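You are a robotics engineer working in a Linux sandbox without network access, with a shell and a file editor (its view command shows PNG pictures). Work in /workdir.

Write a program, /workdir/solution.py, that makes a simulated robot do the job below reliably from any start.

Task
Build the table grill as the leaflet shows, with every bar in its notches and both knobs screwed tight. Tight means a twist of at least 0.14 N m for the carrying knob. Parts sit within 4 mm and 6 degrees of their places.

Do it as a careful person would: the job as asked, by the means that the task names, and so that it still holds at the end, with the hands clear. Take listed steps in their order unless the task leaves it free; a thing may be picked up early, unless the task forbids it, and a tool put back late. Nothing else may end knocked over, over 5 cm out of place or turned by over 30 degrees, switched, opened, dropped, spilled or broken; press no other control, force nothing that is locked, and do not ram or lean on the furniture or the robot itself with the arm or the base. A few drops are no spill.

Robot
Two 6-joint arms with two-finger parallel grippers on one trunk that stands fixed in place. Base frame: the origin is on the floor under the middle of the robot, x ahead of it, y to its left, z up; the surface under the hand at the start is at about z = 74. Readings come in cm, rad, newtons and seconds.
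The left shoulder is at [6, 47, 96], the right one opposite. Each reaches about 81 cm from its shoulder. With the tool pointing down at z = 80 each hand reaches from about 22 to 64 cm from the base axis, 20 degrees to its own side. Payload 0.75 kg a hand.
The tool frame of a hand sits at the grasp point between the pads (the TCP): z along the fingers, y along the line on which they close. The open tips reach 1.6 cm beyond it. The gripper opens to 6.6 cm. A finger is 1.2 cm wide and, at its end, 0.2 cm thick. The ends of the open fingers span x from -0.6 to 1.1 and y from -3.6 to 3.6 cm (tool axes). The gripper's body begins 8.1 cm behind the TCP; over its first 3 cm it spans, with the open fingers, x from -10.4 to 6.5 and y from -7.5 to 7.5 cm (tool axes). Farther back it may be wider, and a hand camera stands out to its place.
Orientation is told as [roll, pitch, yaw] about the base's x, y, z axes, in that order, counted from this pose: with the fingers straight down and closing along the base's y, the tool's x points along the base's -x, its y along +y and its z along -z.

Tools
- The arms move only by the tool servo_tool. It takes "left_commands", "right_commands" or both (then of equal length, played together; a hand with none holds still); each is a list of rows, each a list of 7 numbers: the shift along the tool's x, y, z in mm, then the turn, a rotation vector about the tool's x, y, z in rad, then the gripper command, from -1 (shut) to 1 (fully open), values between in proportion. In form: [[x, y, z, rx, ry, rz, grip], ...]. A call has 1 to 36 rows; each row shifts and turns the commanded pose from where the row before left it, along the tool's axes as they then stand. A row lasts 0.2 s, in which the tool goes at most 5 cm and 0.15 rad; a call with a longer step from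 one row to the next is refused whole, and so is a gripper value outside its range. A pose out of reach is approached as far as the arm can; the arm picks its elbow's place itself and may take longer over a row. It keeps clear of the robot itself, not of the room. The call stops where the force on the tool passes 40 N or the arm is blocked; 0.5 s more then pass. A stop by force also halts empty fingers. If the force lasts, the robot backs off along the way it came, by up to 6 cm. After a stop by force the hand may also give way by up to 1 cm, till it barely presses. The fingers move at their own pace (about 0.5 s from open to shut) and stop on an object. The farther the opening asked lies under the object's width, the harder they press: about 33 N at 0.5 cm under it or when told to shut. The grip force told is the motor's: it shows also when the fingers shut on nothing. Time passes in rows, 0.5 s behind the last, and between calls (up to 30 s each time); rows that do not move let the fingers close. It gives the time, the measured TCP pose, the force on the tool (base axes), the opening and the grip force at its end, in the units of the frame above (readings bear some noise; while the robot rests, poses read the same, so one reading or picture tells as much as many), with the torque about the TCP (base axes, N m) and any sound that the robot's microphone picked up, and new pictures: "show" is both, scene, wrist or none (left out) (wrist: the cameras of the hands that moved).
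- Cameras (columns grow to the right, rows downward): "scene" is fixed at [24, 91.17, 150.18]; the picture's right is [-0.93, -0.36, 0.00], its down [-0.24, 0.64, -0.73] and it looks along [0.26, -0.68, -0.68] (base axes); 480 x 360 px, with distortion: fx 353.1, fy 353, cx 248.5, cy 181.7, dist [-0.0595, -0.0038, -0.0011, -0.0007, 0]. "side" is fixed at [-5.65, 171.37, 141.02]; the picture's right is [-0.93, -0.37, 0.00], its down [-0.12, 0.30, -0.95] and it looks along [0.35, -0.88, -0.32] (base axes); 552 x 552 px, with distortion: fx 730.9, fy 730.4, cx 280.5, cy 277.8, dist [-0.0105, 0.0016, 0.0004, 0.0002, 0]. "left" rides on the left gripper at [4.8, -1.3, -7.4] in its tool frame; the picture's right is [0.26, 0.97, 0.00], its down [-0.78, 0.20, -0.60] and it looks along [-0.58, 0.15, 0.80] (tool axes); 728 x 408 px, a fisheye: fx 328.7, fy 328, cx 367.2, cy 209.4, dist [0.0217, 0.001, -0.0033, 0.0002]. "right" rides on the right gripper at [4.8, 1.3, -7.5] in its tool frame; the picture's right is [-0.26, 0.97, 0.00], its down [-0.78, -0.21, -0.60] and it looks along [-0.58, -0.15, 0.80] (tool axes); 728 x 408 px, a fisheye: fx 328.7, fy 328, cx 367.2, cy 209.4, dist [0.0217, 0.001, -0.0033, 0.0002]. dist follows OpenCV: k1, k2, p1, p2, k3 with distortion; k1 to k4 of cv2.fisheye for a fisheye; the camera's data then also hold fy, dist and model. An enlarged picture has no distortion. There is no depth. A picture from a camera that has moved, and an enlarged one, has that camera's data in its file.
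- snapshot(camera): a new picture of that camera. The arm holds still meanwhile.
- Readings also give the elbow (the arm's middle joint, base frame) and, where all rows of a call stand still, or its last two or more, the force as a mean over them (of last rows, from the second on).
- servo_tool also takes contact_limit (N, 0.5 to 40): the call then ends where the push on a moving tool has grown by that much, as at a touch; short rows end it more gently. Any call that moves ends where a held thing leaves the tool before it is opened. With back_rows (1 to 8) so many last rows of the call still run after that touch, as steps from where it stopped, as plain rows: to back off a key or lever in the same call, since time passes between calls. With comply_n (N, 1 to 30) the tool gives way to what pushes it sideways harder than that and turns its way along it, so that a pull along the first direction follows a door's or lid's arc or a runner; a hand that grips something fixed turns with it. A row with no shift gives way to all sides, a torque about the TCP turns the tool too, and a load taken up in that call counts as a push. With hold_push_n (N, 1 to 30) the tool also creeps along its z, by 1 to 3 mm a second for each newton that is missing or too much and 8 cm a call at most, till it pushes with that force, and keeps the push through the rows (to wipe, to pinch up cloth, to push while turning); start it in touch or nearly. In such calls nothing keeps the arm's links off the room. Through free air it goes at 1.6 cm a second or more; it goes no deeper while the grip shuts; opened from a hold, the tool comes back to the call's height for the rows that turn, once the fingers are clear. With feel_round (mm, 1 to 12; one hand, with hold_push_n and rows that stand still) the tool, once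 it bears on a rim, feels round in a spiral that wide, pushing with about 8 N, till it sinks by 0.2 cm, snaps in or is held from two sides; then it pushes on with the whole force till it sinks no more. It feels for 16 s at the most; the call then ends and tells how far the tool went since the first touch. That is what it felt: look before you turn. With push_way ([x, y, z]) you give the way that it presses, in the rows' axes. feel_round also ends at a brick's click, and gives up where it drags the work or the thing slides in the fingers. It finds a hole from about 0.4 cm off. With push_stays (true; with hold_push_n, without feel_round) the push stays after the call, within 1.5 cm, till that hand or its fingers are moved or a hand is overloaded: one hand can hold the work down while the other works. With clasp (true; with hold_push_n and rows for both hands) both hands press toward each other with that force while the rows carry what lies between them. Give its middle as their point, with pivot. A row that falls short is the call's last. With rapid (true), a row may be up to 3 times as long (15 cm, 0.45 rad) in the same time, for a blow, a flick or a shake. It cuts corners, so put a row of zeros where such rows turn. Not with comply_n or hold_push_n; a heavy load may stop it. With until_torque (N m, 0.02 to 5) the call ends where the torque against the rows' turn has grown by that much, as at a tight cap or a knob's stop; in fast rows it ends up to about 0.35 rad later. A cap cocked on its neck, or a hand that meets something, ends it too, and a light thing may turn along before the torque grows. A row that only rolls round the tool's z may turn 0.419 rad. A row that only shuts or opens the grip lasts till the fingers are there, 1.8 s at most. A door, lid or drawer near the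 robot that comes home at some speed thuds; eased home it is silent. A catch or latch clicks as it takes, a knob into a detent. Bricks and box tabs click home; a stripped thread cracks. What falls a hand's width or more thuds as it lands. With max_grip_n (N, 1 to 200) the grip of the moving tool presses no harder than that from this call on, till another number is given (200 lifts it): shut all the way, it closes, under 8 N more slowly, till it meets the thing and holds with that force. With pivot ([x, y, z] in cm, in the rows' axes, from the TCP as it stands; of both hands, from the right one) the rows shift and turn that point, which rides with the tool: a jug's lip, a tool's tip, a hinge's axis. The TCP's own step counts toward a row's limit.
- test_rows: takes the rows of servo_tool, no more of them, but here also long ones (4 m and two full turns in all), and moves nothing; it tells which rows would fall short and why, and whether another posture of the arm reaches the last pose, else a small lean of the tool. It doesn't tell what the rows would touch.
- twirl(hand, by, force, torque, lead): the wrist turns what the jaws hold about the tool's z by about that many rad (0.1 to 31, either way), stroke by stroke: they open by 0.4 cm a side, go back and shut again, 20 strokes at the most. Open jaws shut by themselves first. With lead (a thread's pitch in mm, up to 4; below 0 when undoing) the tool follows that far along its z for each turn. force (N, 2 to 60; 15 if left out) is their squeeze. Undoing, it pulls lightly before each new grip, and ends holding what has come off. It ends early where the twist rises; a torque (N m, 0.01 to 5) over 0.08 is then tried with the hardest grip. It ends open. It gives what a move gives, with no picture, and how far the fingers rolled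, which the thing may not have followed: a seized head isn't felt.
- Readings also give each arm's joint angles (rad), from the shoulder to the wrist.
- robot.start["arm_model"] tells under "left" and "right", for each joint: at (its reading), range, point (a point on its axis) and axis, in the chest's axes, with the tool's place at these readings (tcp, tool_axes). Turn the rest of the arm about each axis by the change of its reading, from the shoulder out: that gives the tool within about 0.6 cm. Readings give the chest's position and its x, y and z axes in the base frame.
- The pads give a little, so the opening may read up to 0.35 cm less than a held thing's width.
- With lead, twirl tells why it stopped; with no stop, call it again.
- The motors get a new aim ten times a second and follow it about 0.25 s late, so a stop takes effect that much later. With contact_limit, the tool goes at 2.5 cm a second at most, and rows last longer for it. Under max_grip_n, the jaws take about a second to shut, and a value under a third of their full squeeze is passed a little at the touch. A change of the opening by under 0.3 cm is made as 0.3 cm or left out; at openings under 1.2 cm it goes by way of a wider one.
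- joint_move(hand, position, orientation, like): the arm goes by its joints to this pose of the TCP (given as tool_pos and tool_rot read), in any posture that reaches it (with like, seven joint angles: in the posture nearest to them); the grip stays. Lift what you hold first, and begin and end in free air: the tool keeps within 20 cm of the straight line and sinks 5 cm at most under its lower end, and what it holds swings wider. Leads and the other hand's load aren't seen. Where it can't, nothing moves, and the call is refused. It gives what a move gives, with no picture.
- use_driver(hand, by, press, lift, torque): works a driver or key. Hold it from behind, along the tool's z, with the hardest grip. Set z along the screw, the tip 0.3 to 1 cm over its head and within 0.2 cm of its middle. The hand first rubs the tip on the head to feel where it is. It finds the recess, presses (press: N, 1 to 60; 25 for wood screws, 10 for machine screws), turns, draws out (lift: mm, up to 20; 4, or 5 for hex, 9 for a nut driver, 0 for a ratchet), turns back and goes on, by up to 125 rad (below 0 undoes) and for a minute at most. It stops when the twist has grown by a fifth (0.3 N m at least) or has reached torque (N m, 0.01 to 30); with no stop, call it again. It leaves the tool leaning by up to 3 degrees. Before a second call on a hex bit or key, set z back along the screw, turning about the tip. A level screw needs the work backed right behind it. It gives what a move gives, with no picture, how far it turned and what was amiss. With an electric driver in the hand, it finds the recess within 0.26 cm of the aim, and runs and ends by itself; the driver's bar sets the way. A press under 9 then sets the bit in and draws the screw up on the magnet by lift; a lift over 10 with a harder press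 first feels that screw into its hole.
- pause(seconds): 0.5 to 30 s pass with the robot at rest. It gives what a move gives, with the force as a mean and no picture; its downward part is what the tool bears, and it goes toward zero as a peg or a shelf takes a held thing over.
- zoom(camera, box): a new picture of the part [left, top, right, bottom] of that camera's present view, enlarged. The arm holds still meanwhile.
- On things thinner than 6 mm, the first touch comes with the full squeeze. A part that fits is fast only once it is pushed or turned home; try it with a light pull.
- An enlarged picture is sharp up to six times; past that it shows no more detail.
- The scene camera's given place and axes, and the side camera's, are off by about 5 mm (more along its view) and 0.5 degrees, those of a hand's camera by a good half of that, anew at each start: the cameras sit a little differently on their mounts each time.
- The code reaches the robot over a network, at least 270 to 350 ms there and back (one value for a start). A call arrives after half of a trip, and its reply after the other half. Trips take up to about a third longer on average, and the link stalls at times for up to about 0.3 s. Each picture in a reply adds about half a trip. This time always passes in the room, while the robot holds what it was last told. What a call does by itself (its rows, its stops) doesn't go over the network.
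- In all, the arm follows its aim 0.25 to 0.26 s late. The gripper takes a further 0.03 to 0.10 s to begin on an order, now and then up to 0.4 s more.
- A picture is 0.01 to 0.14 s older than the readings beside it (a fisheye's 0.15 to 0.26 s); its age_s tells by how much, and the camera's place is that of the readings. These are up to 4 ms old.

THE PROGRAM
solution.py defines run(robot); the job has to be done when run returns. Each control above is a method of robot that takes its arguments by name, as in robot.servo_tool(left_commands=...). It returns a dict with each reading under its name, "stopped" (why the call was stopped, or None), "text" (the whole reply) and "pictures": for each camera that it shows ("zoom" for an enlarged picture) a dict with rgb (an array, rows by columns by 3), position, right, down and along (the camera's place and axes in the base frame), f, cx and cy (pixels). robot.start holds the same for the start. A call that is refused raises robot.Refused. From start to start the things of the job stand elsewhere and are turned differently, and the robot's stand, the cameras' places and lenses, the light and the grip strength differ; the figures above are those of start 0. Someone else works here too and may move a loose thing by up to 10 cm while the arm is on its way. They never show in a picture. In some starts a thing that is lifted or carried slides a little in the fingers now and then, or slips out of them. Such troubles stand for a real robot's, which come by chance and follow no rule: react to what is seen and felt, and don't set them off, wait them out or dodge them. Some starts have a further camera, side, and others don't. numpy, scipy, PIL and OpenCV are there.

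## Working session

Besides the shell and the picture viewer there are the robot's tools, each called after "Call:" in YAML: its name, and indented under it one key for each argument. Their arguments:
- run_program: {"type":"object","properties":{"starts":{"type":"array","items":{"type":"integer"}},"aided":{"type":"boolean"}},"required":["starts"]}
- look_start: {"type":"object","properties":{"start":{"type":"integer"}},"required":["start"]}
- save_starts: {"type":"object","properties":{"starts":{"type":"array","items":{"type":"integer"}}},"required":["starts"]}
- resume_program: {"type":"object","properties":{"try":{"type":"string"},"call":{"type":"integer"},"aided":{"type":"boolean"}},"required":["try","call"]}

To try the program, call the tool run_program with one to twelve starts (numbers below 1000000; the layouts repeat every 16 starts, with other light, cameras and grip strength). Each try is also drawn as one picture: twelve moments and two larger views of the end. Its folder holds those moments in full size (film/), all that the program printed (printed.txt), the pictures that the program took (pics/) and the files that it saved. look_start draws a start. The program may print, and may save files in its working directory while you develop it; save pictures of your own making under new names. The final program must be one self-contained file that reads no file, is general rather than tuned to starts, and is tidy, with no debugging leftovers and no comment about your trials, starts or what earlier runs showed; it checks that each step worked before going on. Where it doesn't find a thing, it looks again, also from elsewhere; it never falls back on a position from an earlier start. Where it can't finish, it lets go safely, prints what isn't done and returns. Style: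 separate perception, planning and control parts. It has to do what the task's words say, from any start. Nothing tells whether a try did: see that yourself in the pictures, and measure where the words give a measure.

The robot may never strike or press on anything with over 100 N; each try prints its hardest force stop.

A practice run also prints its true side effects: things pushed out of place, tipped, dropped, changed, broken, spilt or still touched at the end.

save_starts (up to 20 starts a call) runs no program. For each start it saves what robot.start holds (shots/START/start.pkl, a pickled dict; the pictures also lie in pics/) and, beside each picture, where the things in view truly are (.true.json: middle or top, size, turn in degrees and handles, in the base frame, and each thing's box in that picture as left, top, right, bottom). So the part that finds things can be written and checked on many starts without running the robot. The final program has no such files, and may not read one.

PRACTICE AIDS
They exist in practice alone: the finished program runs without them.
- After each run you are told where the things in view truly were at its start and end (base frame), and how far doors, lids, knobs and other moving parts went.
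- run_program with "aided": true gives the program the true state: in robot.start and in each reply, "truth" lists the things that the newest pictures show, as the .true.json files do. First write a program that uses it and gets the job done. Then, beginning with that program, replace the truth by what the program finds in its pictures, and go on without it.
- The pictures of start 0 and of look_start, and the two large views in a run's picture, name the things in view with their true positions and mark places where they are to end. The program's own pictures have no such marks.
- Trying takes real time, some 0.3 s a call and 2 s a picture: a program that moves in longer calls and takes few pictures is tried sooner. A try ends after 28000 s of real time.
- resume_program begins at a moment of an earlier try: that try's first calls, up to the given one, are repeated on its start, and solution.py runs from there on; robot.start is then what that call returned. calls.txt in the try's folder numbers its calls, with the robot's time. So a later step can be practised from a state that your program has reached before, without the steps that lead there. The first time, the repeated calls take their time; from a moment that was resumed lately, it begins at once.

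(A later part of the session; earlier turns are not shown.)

```bash
cd /workdir/dev; cat src/70_control.py; cat debug.py; cat lib.py; cat dry.py; cat pat.py
```

```text
# ======================================================================================
# Control
# ======================================================================================

class Arm:
    """One arm: its readings, its command, and what it holds.

    The joints are soft and stick: each stays put until its command leads it by a dead band.  The
    command is therefore sent that much ahead, with a bias that is learnt from every move.
    """
    BAND = np.array([0.0018, 0.0048, 0.0022, 0.002, 0.0026, 0.0016])
    BAND_PER_TORQUE = np.array([0.0, 0.0019, 0.0012, 0.0, 0.0, 0.0])
    SAG_PER_TORQUE = np.array([0.0, -0.0012, -0.0006, 0.0, 0.0, 0.0])
    RUN_UP = np.array([0.004, 0.012, 0.012, 0.006, 0.008, 0.006])
    WRIST_STIFFNESS = 15.0

    def __init__(self, side, start):
        self.side = side
        self.note(start)
        picture = start["pictures"][side]
        camera = pose(nearest_rotation(np.c_[picture["right"], picture["down"], picture["along"]]), picture["position"])
        self.calibration = Calibration(side, inv(tool_pose(side, self.read)) @ camera)
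        self.focal, self.picture_size = picture["f"], np.array(picture["rgb"].shape[1::-1])
        self.command, self.way, self.bias = self.read.copy(), np.zeros(6), np.zeros(6)
        self.opening = WIDE_OPEN
        self.held, self.hold, self.width = None, None, WIDE_OPEN

    def note(self, reply):
        R = Rotation.from_euler("xyz", reply[self.side + "_tool_rot"]).as_matrix() @ FINGERS_DOWN
        self.read = joints_for(self.side, pose(R, reply[self.side + "_tool_pos"]))
        self.gap = max(0.0, reply[self.side + "_finger_gap"])
        self.torque = -float(R[:, 2] @ reply[self.side + "_ft_torque"])

    @property
    def q(self):
        return self.read + self.calibration.offsets(self.read)

    @property
    def T(self):
        return tool_pose(self.side, self.q)

    @property
    def rig(self):
        if self.held is None:
            return Rig(self.side, self.gap)
        points = self.held.shape.points
        return Rig(self.side, self.gap, apply(self.hold, points[::1 + len(points) // 120]))

    @property
    def grips(self):
        """Whether the shut fingers stand as far apart as what they reached for is wide."""
        return max(self.width - 0.45, self.width / 2) < self.gap < self.width + 0.3

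    def band(self, read):
        return self.BAND + self.BAND_PER_TORQUE * np.abs(gravity_torques(self.side, read))

    def rest(self, read):
        """The command that would hold the joints at a reading if they had no friction."""
        return read + self.bias + self.SAG_PER_TORQUE * gravity_torques(self.side, read)

    def lead(self, postures):
        """The commands that take the joints through these postures, and the way each slides last."""
        commands, command, way, at = [], self.command, self.way, self.read
        for q in postures:
            goal = q - self.calibration.offsets(q)
            moves = np.abs(goal - at) > np.where((goal - at) * way > 0, 0.0002, 0.0015)
            way, at = np.where(moves, np.sign(goal - at), way), np.where(moves, goal, at)
            command = np.where(moves, self.rest(goal) + way * self.band(goal), command)
            commands.append(command)
        return commands, way

    def learn(self, before, gain):
        """After a free move from the reading before: the joints that slid show their bias."""
        surplus = self.command - self.rest(self.read) - self.way * self.band(self.read)
        slid = np.abs(self.read - before) > 0.003
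        self.bias += gain * surplus * (slid | (self.way * surplus > 0))


def paced(paths, speed):
    """Resamples the arms' paths, which have equally many postures, into rows that ease in and out."""
    lengths = 0
    for side, path in paths.items():
        poses = [tool_pose(side, q) for q in path]
        steps = [untwist(inv(A) @ B) for A, B in zip(poses, poses[1:])]
        lengths = np.maximum(lengths, [max(np.linalg.norm(d[:3]), 32 * np.linalg.norm(d[3:]), 20 * np.abs(b - a).max())
                                       for d, a, b in zip(steps, path, path[1:])])
    covered = np.r_[0, np.cumsum(lengths + 1e-9)]
    pace = np.ones(1)
    while speed * pace.sum() < covered[-1]:
        ramp = np.arange(len(pace) + 1)
        pace = np.minimum(1, np.minimum(0.35 * (ramp + 1), 0.12 * 2.0 ** ramp[::-1]))
    marks = np.cumsum(pace) / pace.sum() * covered[-1]
    return {side: np.stack([np.interp(marks, covered, joint) for joint in np.transpose(path)], 1)
            for side, path in paths.items()}


class Control:
    """Moves the arms and takes the pictures."""

    def __init__(self, robot):
        self.robot = robot
        self.arms = {side: Arm(side, robot.start) for side in SHOULDERS}

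    def other(self, arm):
        return self.arms["left" if arm.side == "right" else "right"]

    def call(self, tool, **arguments):
        """Uses one of the robot's tools and notes the readings."""
        try:
            reply = getattr(self.robot, tool)(**arguments)
        except self.robot.Refused as refusal:
            raise Trouble(f"the robot refused a call: {refusal}") from refusal
        for arm in self.arms.values() if tool == "servo_tool" else ():
            arm.note(reply)
            if arm.held:
                arm.held.T = arm.T @ arm.hold
        return reply

    def send(self, commands, **options):
        """Plays the arms' joint commands as rows; returns why the robot stopped, or None."""
        arms = [self.arms[side] for side in commands]
        rows, aims, before = [], [], [arm.command for arm in arms]
        for after in zip(*commands.values()):
            for parts in itertools.count(1 + int(np.abs(np.subtract(after, before)).max() / 0.41)):
                poses = [[tool_pose(arm.side, a + t * (b - a)) for t in np.linspace(0, 1, parts + 1)]
                         for arm, a, b in zip(arms, before, after)]
                steps = np.array([[untwist(inv(A) @ B) for A, B in zip(way, way[1:])] for way in poses]).round(9)
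                shift, turn = (np.linalg.norm(half, axis=-1).max() for half in np.split(steps, 2, -1))
                if not steps[..., :5].any() or (shift < 4.9 and turn < 0.147):
                    break
            rows += list(steps.transpose(1, 0, 2) * [10, 10, 10, 1, 1, 1])
            aims += list(np.swapaxes(poses, 0, 1)[1:, :, :3, 3])
            before = after
        for first in range(0, len(rows), 36):
            lists = {arm.side + "_commands": [row[i].tolist() + [2 * arm.opening / WIDE_OPEN - 1] for row in rows[first:first + 36]]
                     for i, arm in enumerate(arms)}
            stopped = self.call("servo_tool", **lists, **options)["stopped"]
            if max(np.linalg.norm(arm.T[:3, 3] - aim) for arm, aim in zip(arms, aims[:first + 36][-1])) > 12:
                stopped = stopped or "it did not follow"
            if stopped:
                for arm in arms:
                    arm.command, arm.way = arm.read.copy(), np.zeros(6)
                return stopped
        for arm, command in zip(arms, before):
            arm.command = command
        return None

    def follow(self, paths, speed=4.0, gain=0.5):
        """Moves the arms along their paths at this many cm a row, and learns from it with this gain."""
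        commands, before = {}, {side: self.arms[side].read for side in paths}
        for side, postures in paced(paths, speed).items():
            arm = self.arms[side]
            commands[side], arm.way = arm.lead(postures)
            commands[side].append(commands[side][-1])
        stopped = self.send(commands)
        if stopped:
            raise Trouble(f"the arm was stopped: {stopped}")
        for side in paths:
            self.arms[side].learn(before[side], gain)

    def slide(self, arm, T, speed=1.0, gain=0.5):
        """Moves the tool straight to a pose."""
        self.follow({arm.side: straight(arm.side, arm.T, T)}, speed, gain)

    def descend(self, arm, T, gain=0.7):
        """Comes down on a pose in free air, after a run-up that sets every joint sliding one way."""
        q = joints_for(arm.side, T)
        step = q - joints_for(arm.side, shifted(T, UP))
        start = q - np.copysign(np.maximum(np.abs(step), arm.RUN_UP), step + 0.001)
        self.follow({arm.side: [arm.q, start]}, 1.5, 0.0)
        self.follow({arm.side: [start, q]}, 0.6, gain)

    def aim(self, arm, T, tolerance):
        """Comes down on a pose again and again, until the tool stands that near to its plumb line."""
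        bias = arm.bias.copy()
        for attempt in range(8):
            self.descend(arm, T, 0.4 if attempt else 0.6)
            error = (arm.T - T)[:3, 3]
            if attempt and error[2] > 0.55:
                arm.bias = bias
                raise Trouble(f"something is in the way of the {arm.side} hand")
            if np.linalg.norm(error * [1, 1, 0.25]) < tolerance * (1 + 0.08 * attempt):
                return

    def lower(self, arm, T, depth, stage=0.8):
        """Goes on straight down from a pose, stage by stage, unless something holds the tool up."""
        poses = [shifted(T, -drop * UP) for drop in np.linspace(0, depth, 1 + math.ceil(depth / stage))]
        for A, B in zip(poses, poses[1:]):
            self.follow({arm.side: straight(arm.side, A, B)}, 0.6, 0.0)
            if arm.T[2, 3] > B[2, 3] + 0.55:
                return

    def relax(self, arms):
        """Takes the push out of the arms' commands."""
        for arm in arms:
            arm.way = np.zeros(6)
        self.send({arm.side: [arm.rest(arm.read)] * 2 for arm in arms})

    def roll(self, arm, angle):
        """Commands the wrist alone to an angle."""
        arm.way = arm.way * [1, 1, 1, 1, 1, 0]
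        stopped = self.send({arm.side: [np.r_[arm.command[:5], angle]] * 2})
        if stopped:
            raise Trouble(f"the wrist was stopped: {stopped}")

    def twist_tight(self, arm, torque):
        """Twists what the fingers hold, a little at a time; returns whether it stands up to this torque."""
        felt = [0.0]
        while len(felt) < 30 and (len(felt) < 4 or max(felt[-2:]) > 0.3 * torque):
            self.roll(arm, arm.command[5] + max(0.012, (1.3 * torque - felt[-1]) / arm.WRIST_STIFFNESS))
            felt.append(arm.torque)
            if min(felt[-2:]) > torque:
                return True
        return np.mean(felt[-5:]) > 0.75 * torque

    def set_fingers(self, openings, force=200):
        for side, opening in openings.items():
            self.arms[side].opening = min(WIDE_OPEN, max(0.0, opening))
        self.send({side: [self.arms[side].command] * 2 for side in openings}, max_grip_n=force)

    def picture(self, arm, window=None):
        """A view from the arm's camera, enlarged where a window of its picture is given."""
        if window is None:
            picture = self.call("snapshot", camera=arm.side)["pictures"][arm.side]
        else:
            picture = self.call("zoom", camera=arm.side, box=[int(edge) for edge in window])["pictures"]["zoom"]
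        other = self.other(arm)
        return arm.calibration.place(View(picture, arm.side, arm.read, arm.gap, arm_balls(other.side, other.q, other.gap)))


# ---------------- development add-on ----------------
import pickle, time, traceback, os
np.set_printoptions(precision=2, suppress=True, linewidth=200)
import sys, types
sys.modules['sol'] = types.ModuleType('sol'); sys.modules['sol'].__dict__.update(globals())
for c in (Arm, Thing, Calibration, Fit): c.__module__ = 'sol'
class Rec:
    def __init__(s, robot):
        s.robot, s.Refused, s.start, s.clock, s.truth, s.calls, s.pic, s.text = robot, robot.Refused, robot.start, robot.start['clock'], [], 0, None, ''
    def __getattr__(s, k):
        f = getattr(s.robot, k)
        def g(**kw):
            r = f(**kw); s.calls += 1; s.last = r; s.clock = r.get('clock', s.clock); s.text = r.get('text', '')
            if r.get('truth'): s.truth = r['truth']
            if k in ('snapshot', 'zoom'): s.pic = list(r['pictures'].values())[0]
            if r.get('stopped') or 'sound' in r or 'heard' in s.text: say('REPLY', k, r.get('stopped'), r.get('sound'))
            return r
        return g
R = J = None; LOG = []; MOVES = []; EVENTS = []; PICS = []
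def say(*a, loud=False):
    line = '%4.0fs #%d ' % (R.clock, R.calls) + ' '.join(str(x) for x in a); LOG.append(line)
    open('log.txt', 'a').write(line + '\n')
    if loud: print(line)
def mm(A, B, c=(0, 0, 0)):
    C = pose(None, c); d = untwist(inv(A @ C) @ B @ C); return '[%.1f %.1f %.1f | %.1f %.1f %.1f]' % (*(10 * d[:3]), *np.degrees(d[3:]))
def hook(cls, name):
    def deco(f):
        old = getattr(cls, name); setattr(cls, name, lambda self, *a, **k: f(old, self, *a, **k))
    return deco
def state():
    return [(t.kind, t.T.copy(), t.seat is not None) for t in J.bench.things]
@hook(Control, 'picture')
def _(old, self, arm, window=None):
    v = old(self, arm, window); v.n = len(PICS); p = dict(R.pic); p['rgb'] = None
    PICS.append(dict(pic=p, side=v.side, read=v.read, gap=arm.gap, balls=v.balls, T=v.T.copy(), mount=v.mount, things=state(), truth=R.truth, call=R.calls)); return v
@hook(Control, 'follow')
def _(old, self, paths, speed=4.0, gain=0.5):
    b = {s: (self.arms[s].read.copy(), self.arms[s].bias.copy()) for s in paths}; free = gain > 0 or speed > 1
    try: old(self, paths, speed, gain)
    finally:
        for s in paths:
            a = self.arms[s]; MOVES.append(dict(side=s, before=b[s][0], bias=b[s][1], goal=paths[s][-1], q=a.q, read=a.read.copy(), u=a.command.copy(), way=a.way.copy(), free=free, held=a.held and a.held.kind, hold=a.hold, call=R.calls))
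@hook(Control, 'aim')
def _(old, self, arm, T, *a):
    n = R.calls; old(self, arm, T, *a); say('  aim', (10 * (arm.T - T)[:3, 3]).round(1), 'in', (R.calls - n) // 2)
@hook(Control, 'lower')
def _(old, self, arm, T, *a):
    n = len(MOVES); old(self, arm, T, *a); say('  lower', *[(10 * (tool_pose(arm.side, m['q']) - tool_pose(arm.side, m['goal']))[:3, 3]).round(1) for m in MOVES[n:]])
@hook(Control, 'roll')
def _(old, self, arm, angle):
    T = arm.T; old(self, arm, angle); lag = angle - arm.read[5]
    if arm.opening == 0: say('  roll to %.2f lag %.3f torque %.2f' % (angle, lag, arm.torque), 'gap', arm.gap, 'tcp moved', (10 * (arm.T - T)[:3, 3]).round(1), R.last.get(arm.side + '_mean force'), R.last[arm.side + '_grip_force'])
@hook(Gauge, 'stud')
def _(old, self, knob, views):
    FITS.clear(); p = old(self, knob, views); f = FITS[0]; F = self.bench.firebox.T; say('  stud %.2f/%d' % (f[2].share, f[2].count), (10 * apply(inv(F), p)).round(1), 'knob off', (10 * (knob.T[:3, 3] - p) @ F[:3, :3]).round(1)); return p
@hook(Job, 'screw')
def _(old, self, knob):
    checkpoint(); say('== screw'); old(self, knob)
@hook(Job, 'wind_back')
def _(old, self, arm, knob, *a):
    FITS.clear()
    try: return old(self, arm, knob, *a)
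    finally:
        if FITS: f = FITS[0]; say('  regrip', f[0], '%.2f/%d' % (f[2].share, f[2].count), mm(f[1], f[2].T), 'at', (10 * apply(inv(self.bench.firebox.T), knob.T[:3, 3])).round(1), 'tool off', (10 * (arm.T - knob.T)[:3, 3]).round(1))
< truncated lines 297-305 >
...end(dict(what='inspect', views=[(v.n, v.T.copy()) for v in views], fits=list(FITS), before=before)); return out
_print = print
def print(*a):
    if str(a[0]).startswith('Trouble'): say('!!', *a, [f.name for f in traceback.extract_tb(sys.exc_info()[2]) if f.name not in ('_', '<lambda>')][1:]); a = ('%.0fs #%d' % (R.clock, R.calls), J.plan.part.kind if J.plan else '') + a
    _print(*a)
@hook(Control, 'set_fingers')
def _(old, self, openings, force=200):
    old(self, openings, force)
    if min(openings.values()) == 0: say('  closed', [self.arms[s].gap for s in openings])
_fit = fit; FITS = []
def fit(shape, T0, free, views, others=(), tries=2):
    seen = _fit(shape, T0, free, views, others, tries); FITS.append((getattr(views[0], 'n', -1), T0, seen, views[0].T.copy(), free)); return seen
@hook(Gauge, 'measure')
def _(old, self, part, free, near, far):
    FITS.clear(); T0 = part.T; before = state(); index = self.bench.things.index(part); best = old(self, part, free, near, far); c = part.shape.centre
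    F = self.bench.firebox.T; seat = min((F @ s @ t for s in dict(STEPS)[part.kind] for t in grips_of(part.kind).turns), key=lambda T: np.linalg.norm((T - best.T)[:3] * [3, 3, 3, 1]))
    say('  gauge', near.n, far.n, 'anch %.2f/%d %.2f/%d' % tuple(x for f in FITS[:2] for x in (f[2].share, f[2].count)), *['%.2f/%d%s' % (f[2].share, f[2].count, mm(f[1], f[2].T, c)) for f in FITS[2:]], 'seat', mm(seat, best.T, c))
    EVENTS.append(dict(what='gauge', kind=part.kind, index=index, near=near.n, far=far.n, fits=list(FITS), before=before, after=state(), best=best, free=free)); return best
@hook(Job, 'locate')
def _(old, self, arm, thing):
    FITS.clear(); before = state()
    try: return old(self, arm, thing)
    finally:
        for n, T0, seen, _, _ in FITS[:3]: say('  locate', n, thing.kind, '%.2f/%d' % (seen.share, seen.count), mm(T0, seen.T, thing.shape.centre))
        EVENTS.append(dict(what='locate', kind=thing.kind, index=self.bench.things.index(thing), fits=list(FITS), before=before, after=state()))
def dump(): pickle.dump(dict(pics=PICS, moves=MOVES, events=EVENTS, resumed=R.start['clock'] > 0), open('debug.pkl', 'wb'))
def checkpoint():
    dump()
    pickle.dump(dict(arms=J.arms, things=J.bench.things, table=J.bench.table, seats=[[(i, j) for i, (k, ss) in enumerate(STEPS) for j, s in enumerate(ss) if s is t.seat] for t in J.bench.things]), open('state%d.pkl' % R.calls, 'wb'))
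@hook(Job, 'carry_out')
def _(old, self, plan):
    g = plan.grip; checkpoint()
    say('==', plan.part.kind, plan.side, 'from', plan.part.T[:2, 3], 'to', 'seat' if plan.seat is not None else 'spot', (plan.goal if plan.seat is None else plan.seat)[:2, 3], 'tilt %.0f' % np.degrees(math.acos(min(1, -g[2, 2]))), 'tip', apply(g, FINGERTIP), 'lean %.0f' % np.degrees(rotvec(plan.lean[:3, :3])[0]), *(['HANDOVER at', plan.goal[:3, 3], 'on to', plan.onward.goal[:2, 3]] if plan.onward else [])); old(self, plan)
@hook(Job, 'drag')
def _(old, self, drag):
    checkpoint(); say('== drag', drag.path[0][:2, 3], '%.0f' % np.degrees(yaw_of(drag.path[0])), '->', drag.path[-1][:2, 3], '%.0f' % np.degrees(yaw_of(drag.path[-1]))); old(self, drag); say('  dragged', mm(drag.path[-1], self.bench.firebox.T))
@hook(Job, 'survey')
def _(old, self):
    if RESUME and R.start['clock'] > 0:
        S = pickle.load(open(RESUME, 'rb')); self.arms.update(S['arms']); self.bench.things, self.bench.table = S['things'], S['table']
        for t in S['things']: t.T[:3, :3] = nearest_rotation(t.T[:3, :3])
        for t, s in zip(S['things'], S['seats']): t.seat = STEPS[s[0][0]][1][s[0][1]] if s else None
        return
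    old(self); say('survey', *['%s:%d' % (k, len(self.bench.all(k))) for k in MODELS if len(self.bench.all(k)) != dict((k, len(s)) for k, s in STEPS).get(k, 1)])
RESUME = None
def run(robot):
    global R, J
    R = Rec(robot); t0 = time.time()
    if not (RESUME and R.start['clock'] > 0): J = Job(R)
    else:
        J = Job.__new__(Job); J.control = Control.__new__(Control); J.control.robot = R; J.arms = J.control.arms = {}; J.bench = Bench([], None); J.gauge = Gauge(J.bench); J.plan, J.fallen = None, {}; J.survey(); J.site = J.bench.firebox.T
    try: work(J); say('end', loud=True)
    except Exception as e:
        say('FAILED', repr(e), loud=True); say(*['%s:%d' % (f.name, f.lineno) for f in traceback.extract_tb(e.__traceback__) if f.name not in ('_', '<lambda>')], loud=True)
    dump(); print('real %.0f s, %d MB' % (time.time() - t0, __import__('resource').getrusage(0).ru_maxrss // 1024))
import pickle,numpy as np,cv2,time,glob,os,sys
from sol import *
np.set_printoptions(precision=2,suppress=True,linewidth=200)
def load(run,name='survey.pkl'):
    D=pickle.load(open(f'/workdir/runs/{run}/{name}','rb')); st=D['start']
    cal={s:Arm(s,st).calibration for s in SHOULDERS}; V={}
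    for p in D['pics']:
        c=dict(p['pic']); c['rgb']=cv2.imdecode(c['rgb'],1)
        V[p['tag']]=cal[p['side']].place(View(c,p['side'],p['read'],p['gap'],p['balls']))
    return D,cal,V
NAMES={'grill firebox':'firebox','fire brick':'brick','end frame':'frame','notched bearer':'bearer','grill bar':'bar','grease cup':'cup','grease gutter':'gutter'}
def truth_things(truth):
    out=[]
    for t in truth:
        k=NAMES[t['name']]; yaw=np.radians(t['yaw'])
        if k!='firebox' and t['size'][1]>t['size'][0]+.5: yaw+=np.pi/2
        T=upright(*t['centre'][:2],yaw,t['centre'][2]-t['size'][2]/2 if k in('frame','bearer') else TABLE)
        if k=='firebox': T=T@pose(None,(0,1.26,0))
        out.append(Thing(k,T))
    return out
def layout(s): return truth_things(pickle.load(open('/workdir/dev/layouts.pkl','rb'))[s%16])
def draw(view,things,k=1,gamma=.75,crop=None,tag='',occl=True):
    im=(255*(view.rgb[:,:,::-1]/255.)**gamma).astype('u1'); im=cv2.resize(im,None,fx=k,fy=k,interpolation=cv2.INTER_CUBIC); P=[]
    for i,t in enumerate(things):
        idx=t.shape.visible(apply(inv(t.T),view.eye)); X=apply(t.T,t.shape.points[idx])
        X=X[view.shows(X,[o for o in things if o is not t] if occl else [])]
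        px=(view.pixels(X)+.5)*k-.5; P.append(px)
        for p in px: cv2.circle(im,(int(p[0]*16),int(p[1]*16)),10,[(0,0,255),(0,255,255),(255,0,255),(255,255,0)][i%4],-1,cv2.LINE_AA,4)
    if crop is not None and len(P[crop]):
        lo=np.maximum(P[crop].min(0)-30,0).astype(int); hi=(P[crop].max(0)+30).astype(int); im=im[lo[1]:hi[1],lo[0]:hi[0]].copy()
    cv2.putText(im,tag,(4,16),0,.55,(0,255,255),1); return im
def sheet(ims,cols=2,w=None,out='/workdir/v.png'):
    if w: ims=[cv2.resize(i,None,fx=w/max(i.shape[:2]),fy=w/max(i.shape[:2]),interpolation=cv2.INTER_AREA) for i in ims]
    H=max(i.shape[0] for i in ims); W=max(i.shape[1] for i in ims)
    ims=[np.pad(i,((0,H-i.shape[0]),(0,W-i.shape[1]),(0,0))) for i in ims]
    while len(ims)%cols: ims.append(np.zeros_like(ims[0]))
    cv2.imwrite(out,np.vstack([np.hstack(ims[i:i+cols]) for i in range(0,len(ims),cols)]))
def off(A,B): d=untwist(inv(A)@B); return np.r_[10*d[:3],np.degrees(d[3:])]
def calibrated(run):
    s=int(run.split('start')[1]); D,cal,V=load(run); L=layout(s); fb=[t for t in L if t.kind=='firebox'][0]
    for side in cal: cal[side].measure_mount([v for k,v in V.items() if v.side==side and k[0]=='S'][:4])
    S=[]
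    for k,v in V.items():
        cal[v.side].place(v)
        if k[0]=='C' or k in('Sl5','Sr5'):
            S.append((v,fit(shape_of('firebox'),fb.T,np.c_[freedom(.8,.03),freedom(.2,.02,inv(fb.T)@v.T)],[v],tries=3)))
    fb.T=calibrate(cal,S)
    for v in V.values(): cal[v.side].place(v)
    return D,cal,V,L
def ground(v,px,z=TABLE):
    r=v.rays(np.atleast_2d(px).astype(float)); return v.eye+r*((z-v.eye[2])/r[:,2])[:,None]
RUNS=sorted(os.path.basename(os.path.dirname(p)) for p in glob.glob('/workdir/runs/01[01]_*/survey.pkl'))
def cached(run):
    f=f'/workdir/runs/{run}/cal.pkl'
    if not os.path.exists(f):
        D,cal,V,L=calibrated(run); pickle.dump(({s:(c.measured_mount,c.errors) for s,c in cal.items()},[t.T for t in L if t.kind=='firebox'][0]),open(f,'wb'))
    D,cal,V=load(run); c,T=pickle.load(open(f,'rb')); L=layout(int(run.split('start')[1]))
    for s in cal: cal[s].measured_mount,cal[s].errors=c[s]
    for v in V.values(): cal[v.side].place(v)
    return D,cal,V,L,T
COL={'firebox':(60,60,60),'brick':(90,170,220),'frame':(0,0,220),'bearer':(120,120,120),'bar':(200,50,0),'cup':(0,200,200),'gutter':(150,150,0),'knob':(20,70,140),'rack':(150,200,230),'leaflet':(255,255,255),'back plate':(160,100,160)}
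def plan_view(things,table=None,k=3.6,tag='',ghosts=()):
    im=np.full((int(72*k),int(140*k),3),235,'u1'); P=lambda x,y:(int((68-y)*k*16),int((86-x)*k*16))
    if table is not None:
        for c in cv2.findContours((table>0).astype('u1'),cv2.RETR_EXTERNAL,cv2.CHAIN_APPROX_SIMPLE)[0]:
            cv2.fillPoly(im,[np.array([P(MAP_X[p[0][1]],MAP_Y[p[0][0]]) for p in c])],(200,225,200),cv2.LINE_AA,4)
    for sy in (47,-47): cv2.circle(im,P(6,sy),int(59*k*16),(170,170,170),1,cv2.LINE_AA,4)
    for x in (20,30,40,50,60,70): cv2.putText(im,str(x),(0,P(x,0)[1]//16),0,.3,(0,0,0))
    for t in sorted(things,key=lambda t:t.kind not in('rack','firebox')):
        for s in t.shape.solids: cv2.fillConvexPoly(im,cv2.convexHull(np.array([P(*p[:2]) for p in apply(t.T,np.r_[s.a,s.b])])),COL[t.kind],cv2.LINE_AA,4)
    for t in ghosts:
        cv2.polylines(im,[cv2.convexHull(np.array([P(*p[:2]) for p in apply(t.T,t.shape.corners)]))],True,(0,0,255),1,cv2.LINE_AA,4)
    cv2.putText(im,tag,(30,14),0,.5,(0,0,255)); cv2.rectangle(im,(0,0),(im.shape[1]-1,im.shape[0]-1),(0,0,0)); return im
def found(run):
    a,b=pickle.load(open(f'/workdir/runs/{run}/found.pkl','rb')); return a,b[:len(MAP_X)]
def dbg(run):
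    D=pickle.load(open(f'/workdir/runs/{run}/debug.pkl','rb'))
    F=sorted((f for f in glob.glob(f'/workdir/runs/{run}/pics/*.png') if not os.path.basename(f).startswith('000_')),key=lambda f:int(os.path.basename(f).split('_')[0]))
    D['files']=F[-len(D['pics']):] if 'resum' in run or D.get('resumed') else F; return D
def dview(D,n):
    p=D['pics'][n]; c=dict(p['pic']); c['rgb']=cv2.imread(D['files'][n])[:,:,::-1].copy() if c['rgb'] is None else cv2.imdecode(c['rgb'],1)
    v=View(c,p['side'],p['read'],p['gap'],p['balls']); v.T,v.mount=p['T'].copy(),p['mount']; v.n=n; return v
def gauge_event(D,n):
    """views (near, far) placed as they were fitted, things after, index of the part"""
    e=[e for e in D['events'] if e['what']=='gauge' and n in (e['near'],e['far'])][0]
    near,far=dview(D,e['near']),dview(D,e['far']); far.T=e['fits'][2][3]
    return near,far,[Thing(k,T) for k,T,s in e['after']],e['index'],e
def survey_of(run):
    """the survey's views, calibrated again"""
    D=dbg(run); n=[i for i,p in enumerate(D['pics']) if not p['things']]; V=[dview(D,i) for i in n]
    st=sorted(glob.glob(f'/workdir/runs/{run}/state*.pkl'),key=lambda f:int(f.split('state')[1][:-4]))
    try:
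        S=pickle.load(open(st[0],'rb')); cal={s:a.calibration for s,a in S['arms'].items()}; T=S['things'][0].T
    except Exception:
        cal={s:Calibration(s,np.eye(4)) for s in SHOULDERS}
        for s in cal: cal[s].measured_mount=[v for v in V if v.side==s][-1].mount
        fb=[t for t in layout(int(run.split('start')[1])) if t.kind=='firebox'][0]
        T=calibrate(cal,[(v,sight_firebox(v,[fb.T],.8)) for s in cal for v in [v for v in V if v.side==s][-5:]])
    return [cal[v.side].place(v) for v in V],T
def state(run,n=None):
    f=sorted(glob.glob(f'/workdir/runs/{run}/state*.pkl'),key=lambda f:int(f.split('state')[1][:-4]))
    S=pickle.load(open(f[n] if n is not None and n<1 else f'/workdir/runs/{run}/state{n}.pkl','rb'))
    for t,s in zip(S['things'],S['seats']): t.seat=STEPS[s[0][0]][1][s[0][1]] if s else None
    return S['arms'],Bench(S['things'],S['table'])
def end_state(run,n=-1):
    D=dbg(run); arms,b=state(run,-1); L=D['pics'][n]['things']
    b.things=th=[Thing(k,T) for k,T,s in L]
    for t,(k,T,s) in zip(th,L):
        if s: t.seat=min(dict(STEPS)[k],key=lambda S:np.linalg.norm((b.firebox.T@S-T)[:3,3])); t.carrier=b.firebox
        elif k in PLATES: t.carrier=b.all('rack')[0]
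    return arms,b
def show(p):
    g=p.grip; print('  ',p.part.kind,p.side,'tool z in world',(p.origin@g)[:3,2],'tip',apply(g,FINGERTIP),'lean %.0f'%np.degrees(rotvec(p.lean[:3,:3])[0]),'goal',p.goal[:3,3],'yaw %.0f roll %.0f'%(np.degrees(yaw_of(p.goal)),np.degrees(np.arccos(p.goal[2,2].clip(-1,1)))),'seat' if p.seat is not None else '', 'q',joints_for(p.side,p.goal@p.turn@g))
    if p.onward: show(p.onward)
from lib import *
import traceback
class FakeControl(Control):
    def __init__(s,start,job): s.arms={k:Arm(k,start) for k in SHOULDERS}; s.job=job; s.worst=9; s.length=0
    def follow(s,paths,speed=4.,gain=.5):
        for side,p in paths.items():
            a=s.arms[side]; s.length+=sum(sweep(x,y) for x,y in zip(p,p[1:]))
            r=min(joint_room(q) for q in p)
            if r<-0.02: print('   joint room %.2f'%r,side,traceback.extract_stack()[-3].name)
            a.read=a.command=p[-1]
            if a.held: a.held.T=a.T@a.hold
    def relax(s,arms): pass
    def set_fingers(s,o,force=200):
        for side,g in o.items(): s.arms[side].opening=g; s.arms[side].gap=g if g else s.job.w
class Dry(Job):
    def __init__(s,run):
        D=pickle.load(open(f'/workdir/runs/{run}/survey.pkl','rb')); s.control=FakeControl(D['start'],s); s.arms=s.control.arms; s.found=found(run); s.bench=Bench([],None); s.log=[]; s.plan=s.site=None; s.fallen={}
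    def inspect(s): pass
    def recover(s): raise KeyError('recover')
    def survey(s):
        for a in s.arms.values(): a.read=PARKING[a.side]
        s.bench.things,s.bench.table=s.found
    def reach_for(s,arm,thing,grip,width): s.w=width; super().reach_for(arm,thing,grip,width)
    def locate(s,arm,thing): pass
    def measure_held(s,arm,seat): arm.held.T=arm.T@arm.hold; return s.bench.firebox.T@seat
    def screw(s,k):
        side,grip,w=s.bench.grip_to_turn(k); s.reach_for(s.arms[side],k,grip,3.0); s.let_go(s.arms[side]); k.tight=True
    def confirm(s,arm,part): part.T=shifted(part.T,.2*UP)
    def drag(s,d): s.log.append('DRAG(%.0f,%.0f,%.0f)'%(*d.path[-1][:2,3],np.degrees(yaw_of(d.path[-1])))); super().drag(d)
    def carry_out(s,p):
        s.log.append('%s%s%s%.0f/%.0f'%(p.part.kind[:3],'' if p.seat is not None else '^' if p.onward else '*',p.side[0].upper(),np.degrees(math.acos(min(1,-p.grip[2,2]))),abs(apply(p.grip,FINGERTIP)[0]))); super().carry_out(p)
if __name__=='__main__':
  for run in sys.argv[1:] or RUNS:
    t0=time.time(); j=Dry(run)
    try: j.build(); r='ok'
    except (Trouble,KeyError) as e: r='TROUBLE '+str(e)+' '+str([f.name for f in traceback.extract_tb(e.__traceback__)][2:])
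    print(run[4:],r,'%.0fs'%(time.time()-t0),'way %.0f'%j.control.length,*j.log,flush=True)

PATIENCE = 3
```

```bash
cd /workdir/dev; cat src/60_plan.py
```

```text
# ======================================================================================
# Planning: grips.  Costs are arrays over [arm, grip, symmetry of the thing].
# ======================================================================================

SIDES = list(SHOULDERS)
NEVER, RELAY = 1e3, 4.0
PLAY_TO_TAKE, PLAY_TO_LEAVE = 1.2, 1.0


def flank(z):
    """The frame of a handle that the hand comes at from the side, at this height of the part."""
    return pose(about(0, -np.pi / 2), (0, 0, z))


# Where things are pinched: the width between the pads, a frame whose y lies across them and whose
# z points to the hand, and the spots (along x, along z) for the fingertips; on a knob the spot is
# for the middle of the pads.  The firebox is held by its walls.  Handles that do not face upward
# serve for parts that have fallen over.
HANDLES = {
    "firebox": [(1.5, upright(s * 11.85, 0, np.pi / 2, 0), [(0, 3.3), (2.2, 3.3), (4.2, 3.3)]) for s in (-1, 1)] + [
        (1.92, upright(0, 7.66, 0, 0), [(0, 3.3), (4.0, 3.3), (8.0, 3.3)]), (0.3, upright(0, -6.85, 0, 0), [(3.6, 3.3), (9.0, 3.3)])],
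    "brick": [(5.2, UPRIGHT, [(0, 1.3), (1.5, 1.3), (3.0, 1.3)]), (2.6, flank(1.3), [(3.5, 1.2)])],
    "cup": [(3.2, UPRIGHT, [(0, 1.7)])],
    "gutter": [(2.2, UPRIGHT, [(0, 0.7), (2.0, 0.7), (4.0, 0.7), (8.0, 0.7)]), (1.7, flank(0.85), [(9.7, -0.4)])],
    "frame": [(0.4, UPRIGHT, [(2.1, 6.0), (3.6, 5.7), (5.8, 5.7)])],
    "bearer": [(0.4, UPRIGHT, [(0, 1.6), (3.6, 0.8), (7.2, 0.8)]), (2.4, flank(1.2), [(0, 0.0), (3.6, 0.0), (7.2, 0.0)])],
    "bar": [(1.8, UPRIGHT, [(0, 0.9), (2.0, 0.9), (3.5, 0.9), (6.3, 0.9)]), (1.9, flank(0.95), [(5.43, -0.2)]),
            (1.8, pose(about(0, np.pi)), [(3.5, -1.55)]), (1.4, pose(about(0, np.pi)), [(5.43, -0.7)])],
    "back plate": [(0.26, UPRIGHT, [(0, 9.2), (3.0, 9.2), (6.0, 9.2)])],
    "knob": [(3.0, UPRIGHT, [(0, 2.6)])],
}


class Grips:
    """The ways to hold a kind of thing, as poses of the tool in the thing's frame."""

    def __init__(self, kind):
        order = 1 if kind == "firebox" else 16 if kind in ROUND else 2
        rows = []
        for (width, frame, spots), tilt, flip in itertools.product(HANDLES[kind], np.radians(np.arange(-60, 61, 10)), (0, np.pi)):
            R, facing = about(1, tilt) @ FINGERS_DOWN @ about(2, flip), frame[:3, 2]
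            point = FINGERTIP * (0.6 * tilt if kind == "knob" else 1)
            if tilt >= 0 or kind == "firebox" or abs(facing[1]) > 0.5:
                for along, height in {(s * along, height) for along, height in spots for s in (-1, 1)}:
                    rows.append((frame @ pose(R, (along, 0, height) - R @ point), facing, width, tilt, along))
        poses, facing, self.width, tilt, along = map(np.array, zip(*rows))
        self.kind, self.vertical, self.from_above = kind, tilt == 0, facing[:, 2] > 0.5
        self.turns = np.array([pose(about(2, k * 2 * np.pi / order)) for k in range(order)])
        self.poses = self.turns @ poses[:, None]
        self.cost = 0.5 * (tilt / 0.6) ** 2 + (kind != "firebox") * (along / 5.0) ** 2
        aloft = upright(60, 0, z=2 * TABLE)
        self.cost[Obstacles([Thing(kind, aloft)]).clearance(self.balls(aloft, 0.1, 0.0))[:, 0] < 0] = NEVER
        self.cost[[self.snags(*row) for row in zip(poses, facing, self.width)]] = NEVER
        # As a last resort the hand leans sideways, and the part turns with it as the fingers shut.
        self.leans = [(25 * abs(angle), turned(UPRIGHT, shape_of(kind).centre, about(0, angle)))
                      for angle in ((0, -0.22, 0.22, -0.44, 0.44) if kind in LONG else (0,))]

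    def snags(self, T, facing, width):
        """Whether the fingers would catch on the thing itself, on their way down or as they shut."""
        points = shape_of(self.kind).points
        above = np.concatenate([points - lift * facing for lift in np.arange(0.0, 4.0, 0.7)])
        return any(fingers(round(width + play, 1)).distance(apply(inv(T), X)).min() < 0 for play, X in ((0.1, points), (0.6, above)))

    def balls(self, T, play, doubt):
        """The open hand in every grip on a thing at T, swollen by the doubt far from the fingertips."""
        balls = np.array([hand_balls(round(width + play, 1)) for width in self.width])[:, None]
        tools = T @ self.poses
        X = balls[..., :3] @ tools[..., :3, :3].swapaxes(-1, -2) + tools[..., None, :3, 3]
        radii = balls[..., 3:] + doubt * (FINGERTIP[2] - balls[..., 2:3])
        return np.concatenate([X, np.broadcast_to(radii, X.shape[:-1] + (1,))], -1)

    def crowding(self, T, obstacles, play, doubt=0.02):
        """How near the hand comes to other things in the grips that it can come down on."""
        balls = self.balls(T, play, doubt)
        room, level = np.zeros(balls.shape[:2]), np.abs(T[2] @ self.poses[..., 1, None])[..., 0] < 0.5
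        level &= (T[2] @ self.poses[..., 2, None])[..., 0] < -0.4
        if level.any():
            room[level] = obstacles.clearance(balls[level], 1.2)
        return np.where(room > 0.1, 0.15 / np.maximum(room, 0.1), NEVER)

    def strain(self, T, least=0.04):
        """How near to their limits the arms come, in the grips and above them; T may be a stack of poses."""
        if len(T) > 200:
            return np.concatenate([self.strain(half, least) for half in np.array_split(T, 2)])
        tools = T[..., None, None, :, :] @ self.poses
        room = np.stack([np.minimum(*(joint_room(joints_for(side, shifted(tools, lift * UP))) for lift in (0, 4.5)))
                         for side in SIDES], -3)
        return np.where(room > least, 0.15 / np.maximum(room, least), NEVER)

    def to_take(self, T, obstacles):
        """The last axis of these costs runs through the symmetries once for each lean."""
        return np.concatenate([extra + self.cost[:, None] + self.strain(T @ lean) + self.crowding(T @ lean, obstacles, PLAY_TO_TAKE)
                               for extra, lean in self.leans], -1)

    def to_seat(self, costs):
        """A knob may be set on at a slant, but one of the arms has to turn it with the tool along its axis."""
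        if self.kind == "knob":
            return costs + 2.0 * ~self.vertical[:, None] + costs[..., self.vertical, :].min((-1, -2, -3), keepdims=True)
        return costs


grips_of = lru_cache(None)(Grips)


# ======================================================================================
# Planning: which part goes where
# ======================================================================================

# Where a part may be held out to the other hand.
MEETINGS = np.array([upright(x, y, yaw, z) @ pose(about(0, roll)) for x, y, z, yaw, roll in itertools.product(
    (27, 35, 43), (-9, 0, 9), (96, 104), np.arange(12) * np.pi / 6, np.arange(-2, 3) * np.pi / 4)])


@dataclass
class Transfer:
    """One arm takes a part in a grip and brings it, turned by a symmetry, to a goal.

    The goal is a seat, a spot on the table, or a place in the air where an onward transfer begins.
    """
    part: Thing
    side: str
    row: int
    grip: np.ndarray
    lean: np.ndarray
    origin: np.ndarray
    goal: np.ndarray
    turn: np.ndarray
    seat: np.ndarray = None
    onward: "Transfer" = None
    setbacks: int = 0

    @property
    def width(self):
        return grips_of(self.part.kind).width[self.row]


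def transfer(part, take, leave, goal, seat=None):
    """The best transfer for the given costs of taking and of leaving."""
    grips = grips_of(part.kind)
    arm, row = np.unravel_index((take.min(-1) + leave.min(-1)).argmin(), take.shape[:2])
    (lean, first), last = divmod(take[arm, row].argmin(), len(grips.turns)), leave[arm, row].argmin()
    turn = grips.turns[last] @ inv(grips.turns[first])
    lean = grips.leans[lean][1]
    return Transfer(part, SIDES[arm], row, grips.poses[row, first], lean, part.T @ lean, goal, turn, seat)


def cheapest(costs, count):
    """The indices of the lowest of the costs that can be met."""
    return [index for index in zip(*np.unravel_index(np.argsort(costs, axis=None)[:count], costs.shape)) if costs[index] < NEVER]


def only(costs, *index):
    """Costs of the same shape that allow nothing but one choice."""
    choice = np.full(costs.shape, np.inf)
    choice[index] = 0
    return choice


def pair_costs(kind, takes, leaves):
    """For [part, seat]: the cost of one transfer, and the cost when a part may also be handed on."""
    takes, leaves = np.min(takes, -1), np.min(leaves, -1)
    direct = (takes[:, None] + leaves[None]).min((-1, -2))
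    relayed = RELAY * (4 if kind in PLATES else 1) + takes.min((-1, -2))[:, None] + leaves.min((-1, -2))[None]
    return direct, np.minimum(direct, relayed)


def meetings(grips, take, leave):
    """Yields, best first: a pose in which to hold a part out, the arm and row that hold it, and the other's costs of taking it."""
    strain, aloft, options = grips.strain(MEETINGS, 0.2), upright(60, 0, z=2 * TABLE), []
    hands = grips.balls(aloft, PLAY_TO_TAKE, 0.0) + [0, 0, 0, 1.5]
    for arm, row in cheapest(take.min(-1), 50):
        symmetry = take[arm, row].argmin() % len(grips.turns)
        beside = grips.cost[:, None] + grips.crowding(aloft, Obstacles([], hands[row, symmetry]), PLAY_TO_TAKE)
        costs = take[arm, row].min() + strain[:, arm, row, symmetry] + (
            (strain[:, 1 - arm] + beside).min(-1) + leave[1 - arm].min(-1)).min(-1)
        options += [(costs[n], n, arm, row, beside) for n, in cheapest(costs, 10)]
    for _, n, arm, row, beside in sorted(options, key=lambda option: option[0]):
        yield MEETINGS[n], (arm, row), strain[n] + beside + only(leave, 1 - arm)


def cells(X):
    return np.rint((np.asarray(X)[..., :2] - (MAP_X[0], MAP_Y[0])) / CELL).astype("i4")


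def distance_map(things):
    """For each cell of the table, how far it lies from the nearest of these things."""
    free = np.ones((len(MAP_X), len(MAP_Y)), "u1")
    for thing in things:
        cv2.fillConvexPoly(free, cv2.convexHull(cells(apply(thing.T, thing.shape.corners))[:, ::-1].copy()), 0)
    return ndimage.distance_transform_edt(free) * CELL


def room_on(distances, kind, T, below=99.0):
    """The least value of a map under a thing, or under its lowest part; T may be a stack of poses."""
    points = shape_of(kind).points
    points = points[points[:, 2] < below]
    points = points[::1 + len(points) // 150]
    i, j = np.moveaxis(cells(points @ T[..., :3, :3].swapaxes(-1, -2) + T[..., None, :3, 3]), -1, 0)
    return distances[np.clip(i, 0, len(MAP_X) - 1), np.clip(j, 0, len(MAP_Y) - 1)].min(-1)


class Bench:
    """What is known of the table and of the things on it, and the plans that follow from it."""

    def __init__(self, things, table):
        self.things, self.table = things, table

    @property
    def firebox(self):
        return self.all("firebox")[0]

    def all(self, kind):
        return [thing for thing in self.things if thing.kind == kind]

    def but(self, *left_out):
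        return [thing for thing in self.things if thing not in left_out]

    def occupant(self, seat):
        return next((thing for thing in self.things if thing.seat is seat), None)

    def loose(self, kind):
        return [thing for thing in self.all(kind) if thing.seat is None]

    def vacant(self, kind):
        """The numbers of the seats that still wait for this kind of part."""
        return [n for n, seat in enumerate(dict(STEPS)[kind]) if not self.occupant(seat)]

    def slack_knobs(self):
        return [knob for knob in self.all("knob") if knob.seat is not None and not knob.tight]

    def progress(self):
        return sum((thing.seat is not None) + thing.tight for thing in self.things)

    def undone(self):
        """What is still to be done, in words."""
        return ([f"{len(self.vacant(kind))} x {kind} not in place" for kind, _ in STEPS if self.vacant(kind)]
                + ["a knob not tight" for _ in self.slack_knobs()])

    def move(self, thing, T):
        """Puts a thing, with all that it carries, at a new pose."""
        change = T @ inv(thing.T)
        for other in self.things:
            if other is thing or other.carrier is thing:
                other.T = change @ other.T

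    def taking(self, part):
        return grips_of(part.kind).to_take(part.T, Obstacles(self.but(part)))

    def grip_to_turn(self, knob):
        """The arm that best turns a seated knob, and its grip."""
        costs = self.taking(knob) + NEVER * ~grips_of("knob").vertical[:, None]
        if costs.min() >= NEVER:
            raise Trouble("no arm can turn a knob")
        plan = transfer(knob, costs, costs, knob.T)
        return plan.side, plan.grip, plan.width

    def next_transfer(self, kind, seats):
        """The transfer that best brings a step forward; a seated part may be moved on to a farther seat."""
        grips, parts = grips_of(kind), self.all(kind)
        if not self.loose(kind):
            raise Trouble(f"a {kind} is missing")
        takes = [self.taking(part) for part in parts]
        goals = [self.firebox.T @ seat for seat in seats]
        leaves = [grips.to_seat(grips.strain(goal) + grips.crowding(goal, Obstacles(self.but(self.occupant(seat))), PLAY_TO_LEAVE))
                  for goal, seat in zip(goals, seats)]
        direct, costs = pair_costs(kind, takes, leaves)
        stays = np.array([[part.seat is seat for seat in seats] for part in parts])
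        pairs = [(i, j) for i, j in zip(*linear_sum_assignment(np.where(stays, -1.0, costs))) if not self.occupant(seats[j])]
        for i, j in sorted(pairs, key=lambda pair: (direct[pair] >= NEVER, -leaves[pair[1]].min())):
            if direct[i, j] < NEVER:
                return transfer(parts[i], takes[i], leaves[j], goals[j], seats[j])
            plan = None if kind in PLATES else self.to_spot(parts[i], takes[i], leaves[j])
            if plan is None and kind not in ROUND:
                plan = self.hand_to_hand(parts[i], takes[i], leaves[j], seats[j])
            if plan:
                return plan
        raise Trouble(f"no arm can bring a {kind} to its place")

    def hand_to_hand(self, part, take, leave, seat):
        """One arm holds the part out and the other takes it on: to its seat, or else upright to a spot."""
        grips, obstacles = grips_of(part.kind), Obstacles(self.but(part))
        onward = np.minimum(leave, RELAY + leave.min()) if part.kind in LONG else leave
        for T, (arm, row), again in meetings(grips, take, onward):
            first = replace(transfer(part, take, only(leave, arm, row), T), turn=UPRIGHT)
            second = transfer(part, again, onward, self.firebox.T @ seat, seat)
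            balls = [arm_balls(plan.side, joints_for(plan.side, T @ plan.grip), plan.width + PLAY_TO_TAKE) for plan in (first, second)]
            if obstacles.clearance(np.concatenate(balls)) > 2.5 and ball_gaps(*balls).min() > 2.0:
                spot = self.to_spot(part, again + only(again, 1 - arm, second.row), leave)
                if spot:
                    first.onward = replace(second if leave[1 - arm, second.row].min() < NEVER else spot, origin=spot.goal @ spot.turn)
                    return first
        return None

    def to_spot(self, part, take, onward=None, ghosts=()):
        """A transfer to a free spot of the table, from which the part can go on at the given costs."""
        grips, things = grips_of(part.kind), self.but(part) + list(ghosts)
        yaws = [0.0] if part.kind in ROUND else np.arange(6) * np.pi / 6
        spots = np.array([upright(*spot) for spot in itertools.product(range(22, 62, 2), range(-50, 51, 2), yaws)])
        room = room_on(np.minimum(self.table, distance_map(things)), part.kind, spots)
        spots, room = spots[room > 2.0], room[room > 2.0]
        obstacles = Obstacles(things)
        onward = grips.cost[:, None] + (np.zeros(take.shape) if onward is None else onward)

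        def both_ways(leave, again):
            return (take.min(-1) + leave.min(-1)).min((-1, -2)) + (again.min(-1) + onward.min(-1)).min((-1, -2))

        strain = grips.strain(spots, 0.1) + NEVER * ~grips.from_above[:, None]
        rough = both_ways(strain, strain) + 2 / np.minimum(room, 5) + 0.01 * np.linalg.norm(spots[:, :3, 3] - part.middle, axis=1)
        best, plan = NEVER, None
        for n in np.argsort(rough)[:60]:
            if rough[n] < best:
                leave = strain[n] + grips.crowding(spots[n], obstacles, PLAY_TO_TAKE)
                cost = rough[n] + both_ways(leave, leave) - both_ways(strain[n], strain[n])
                if cost < best:
                    best, plan = cost, transfer(part, take, leave, spots[n])
        return plan
```

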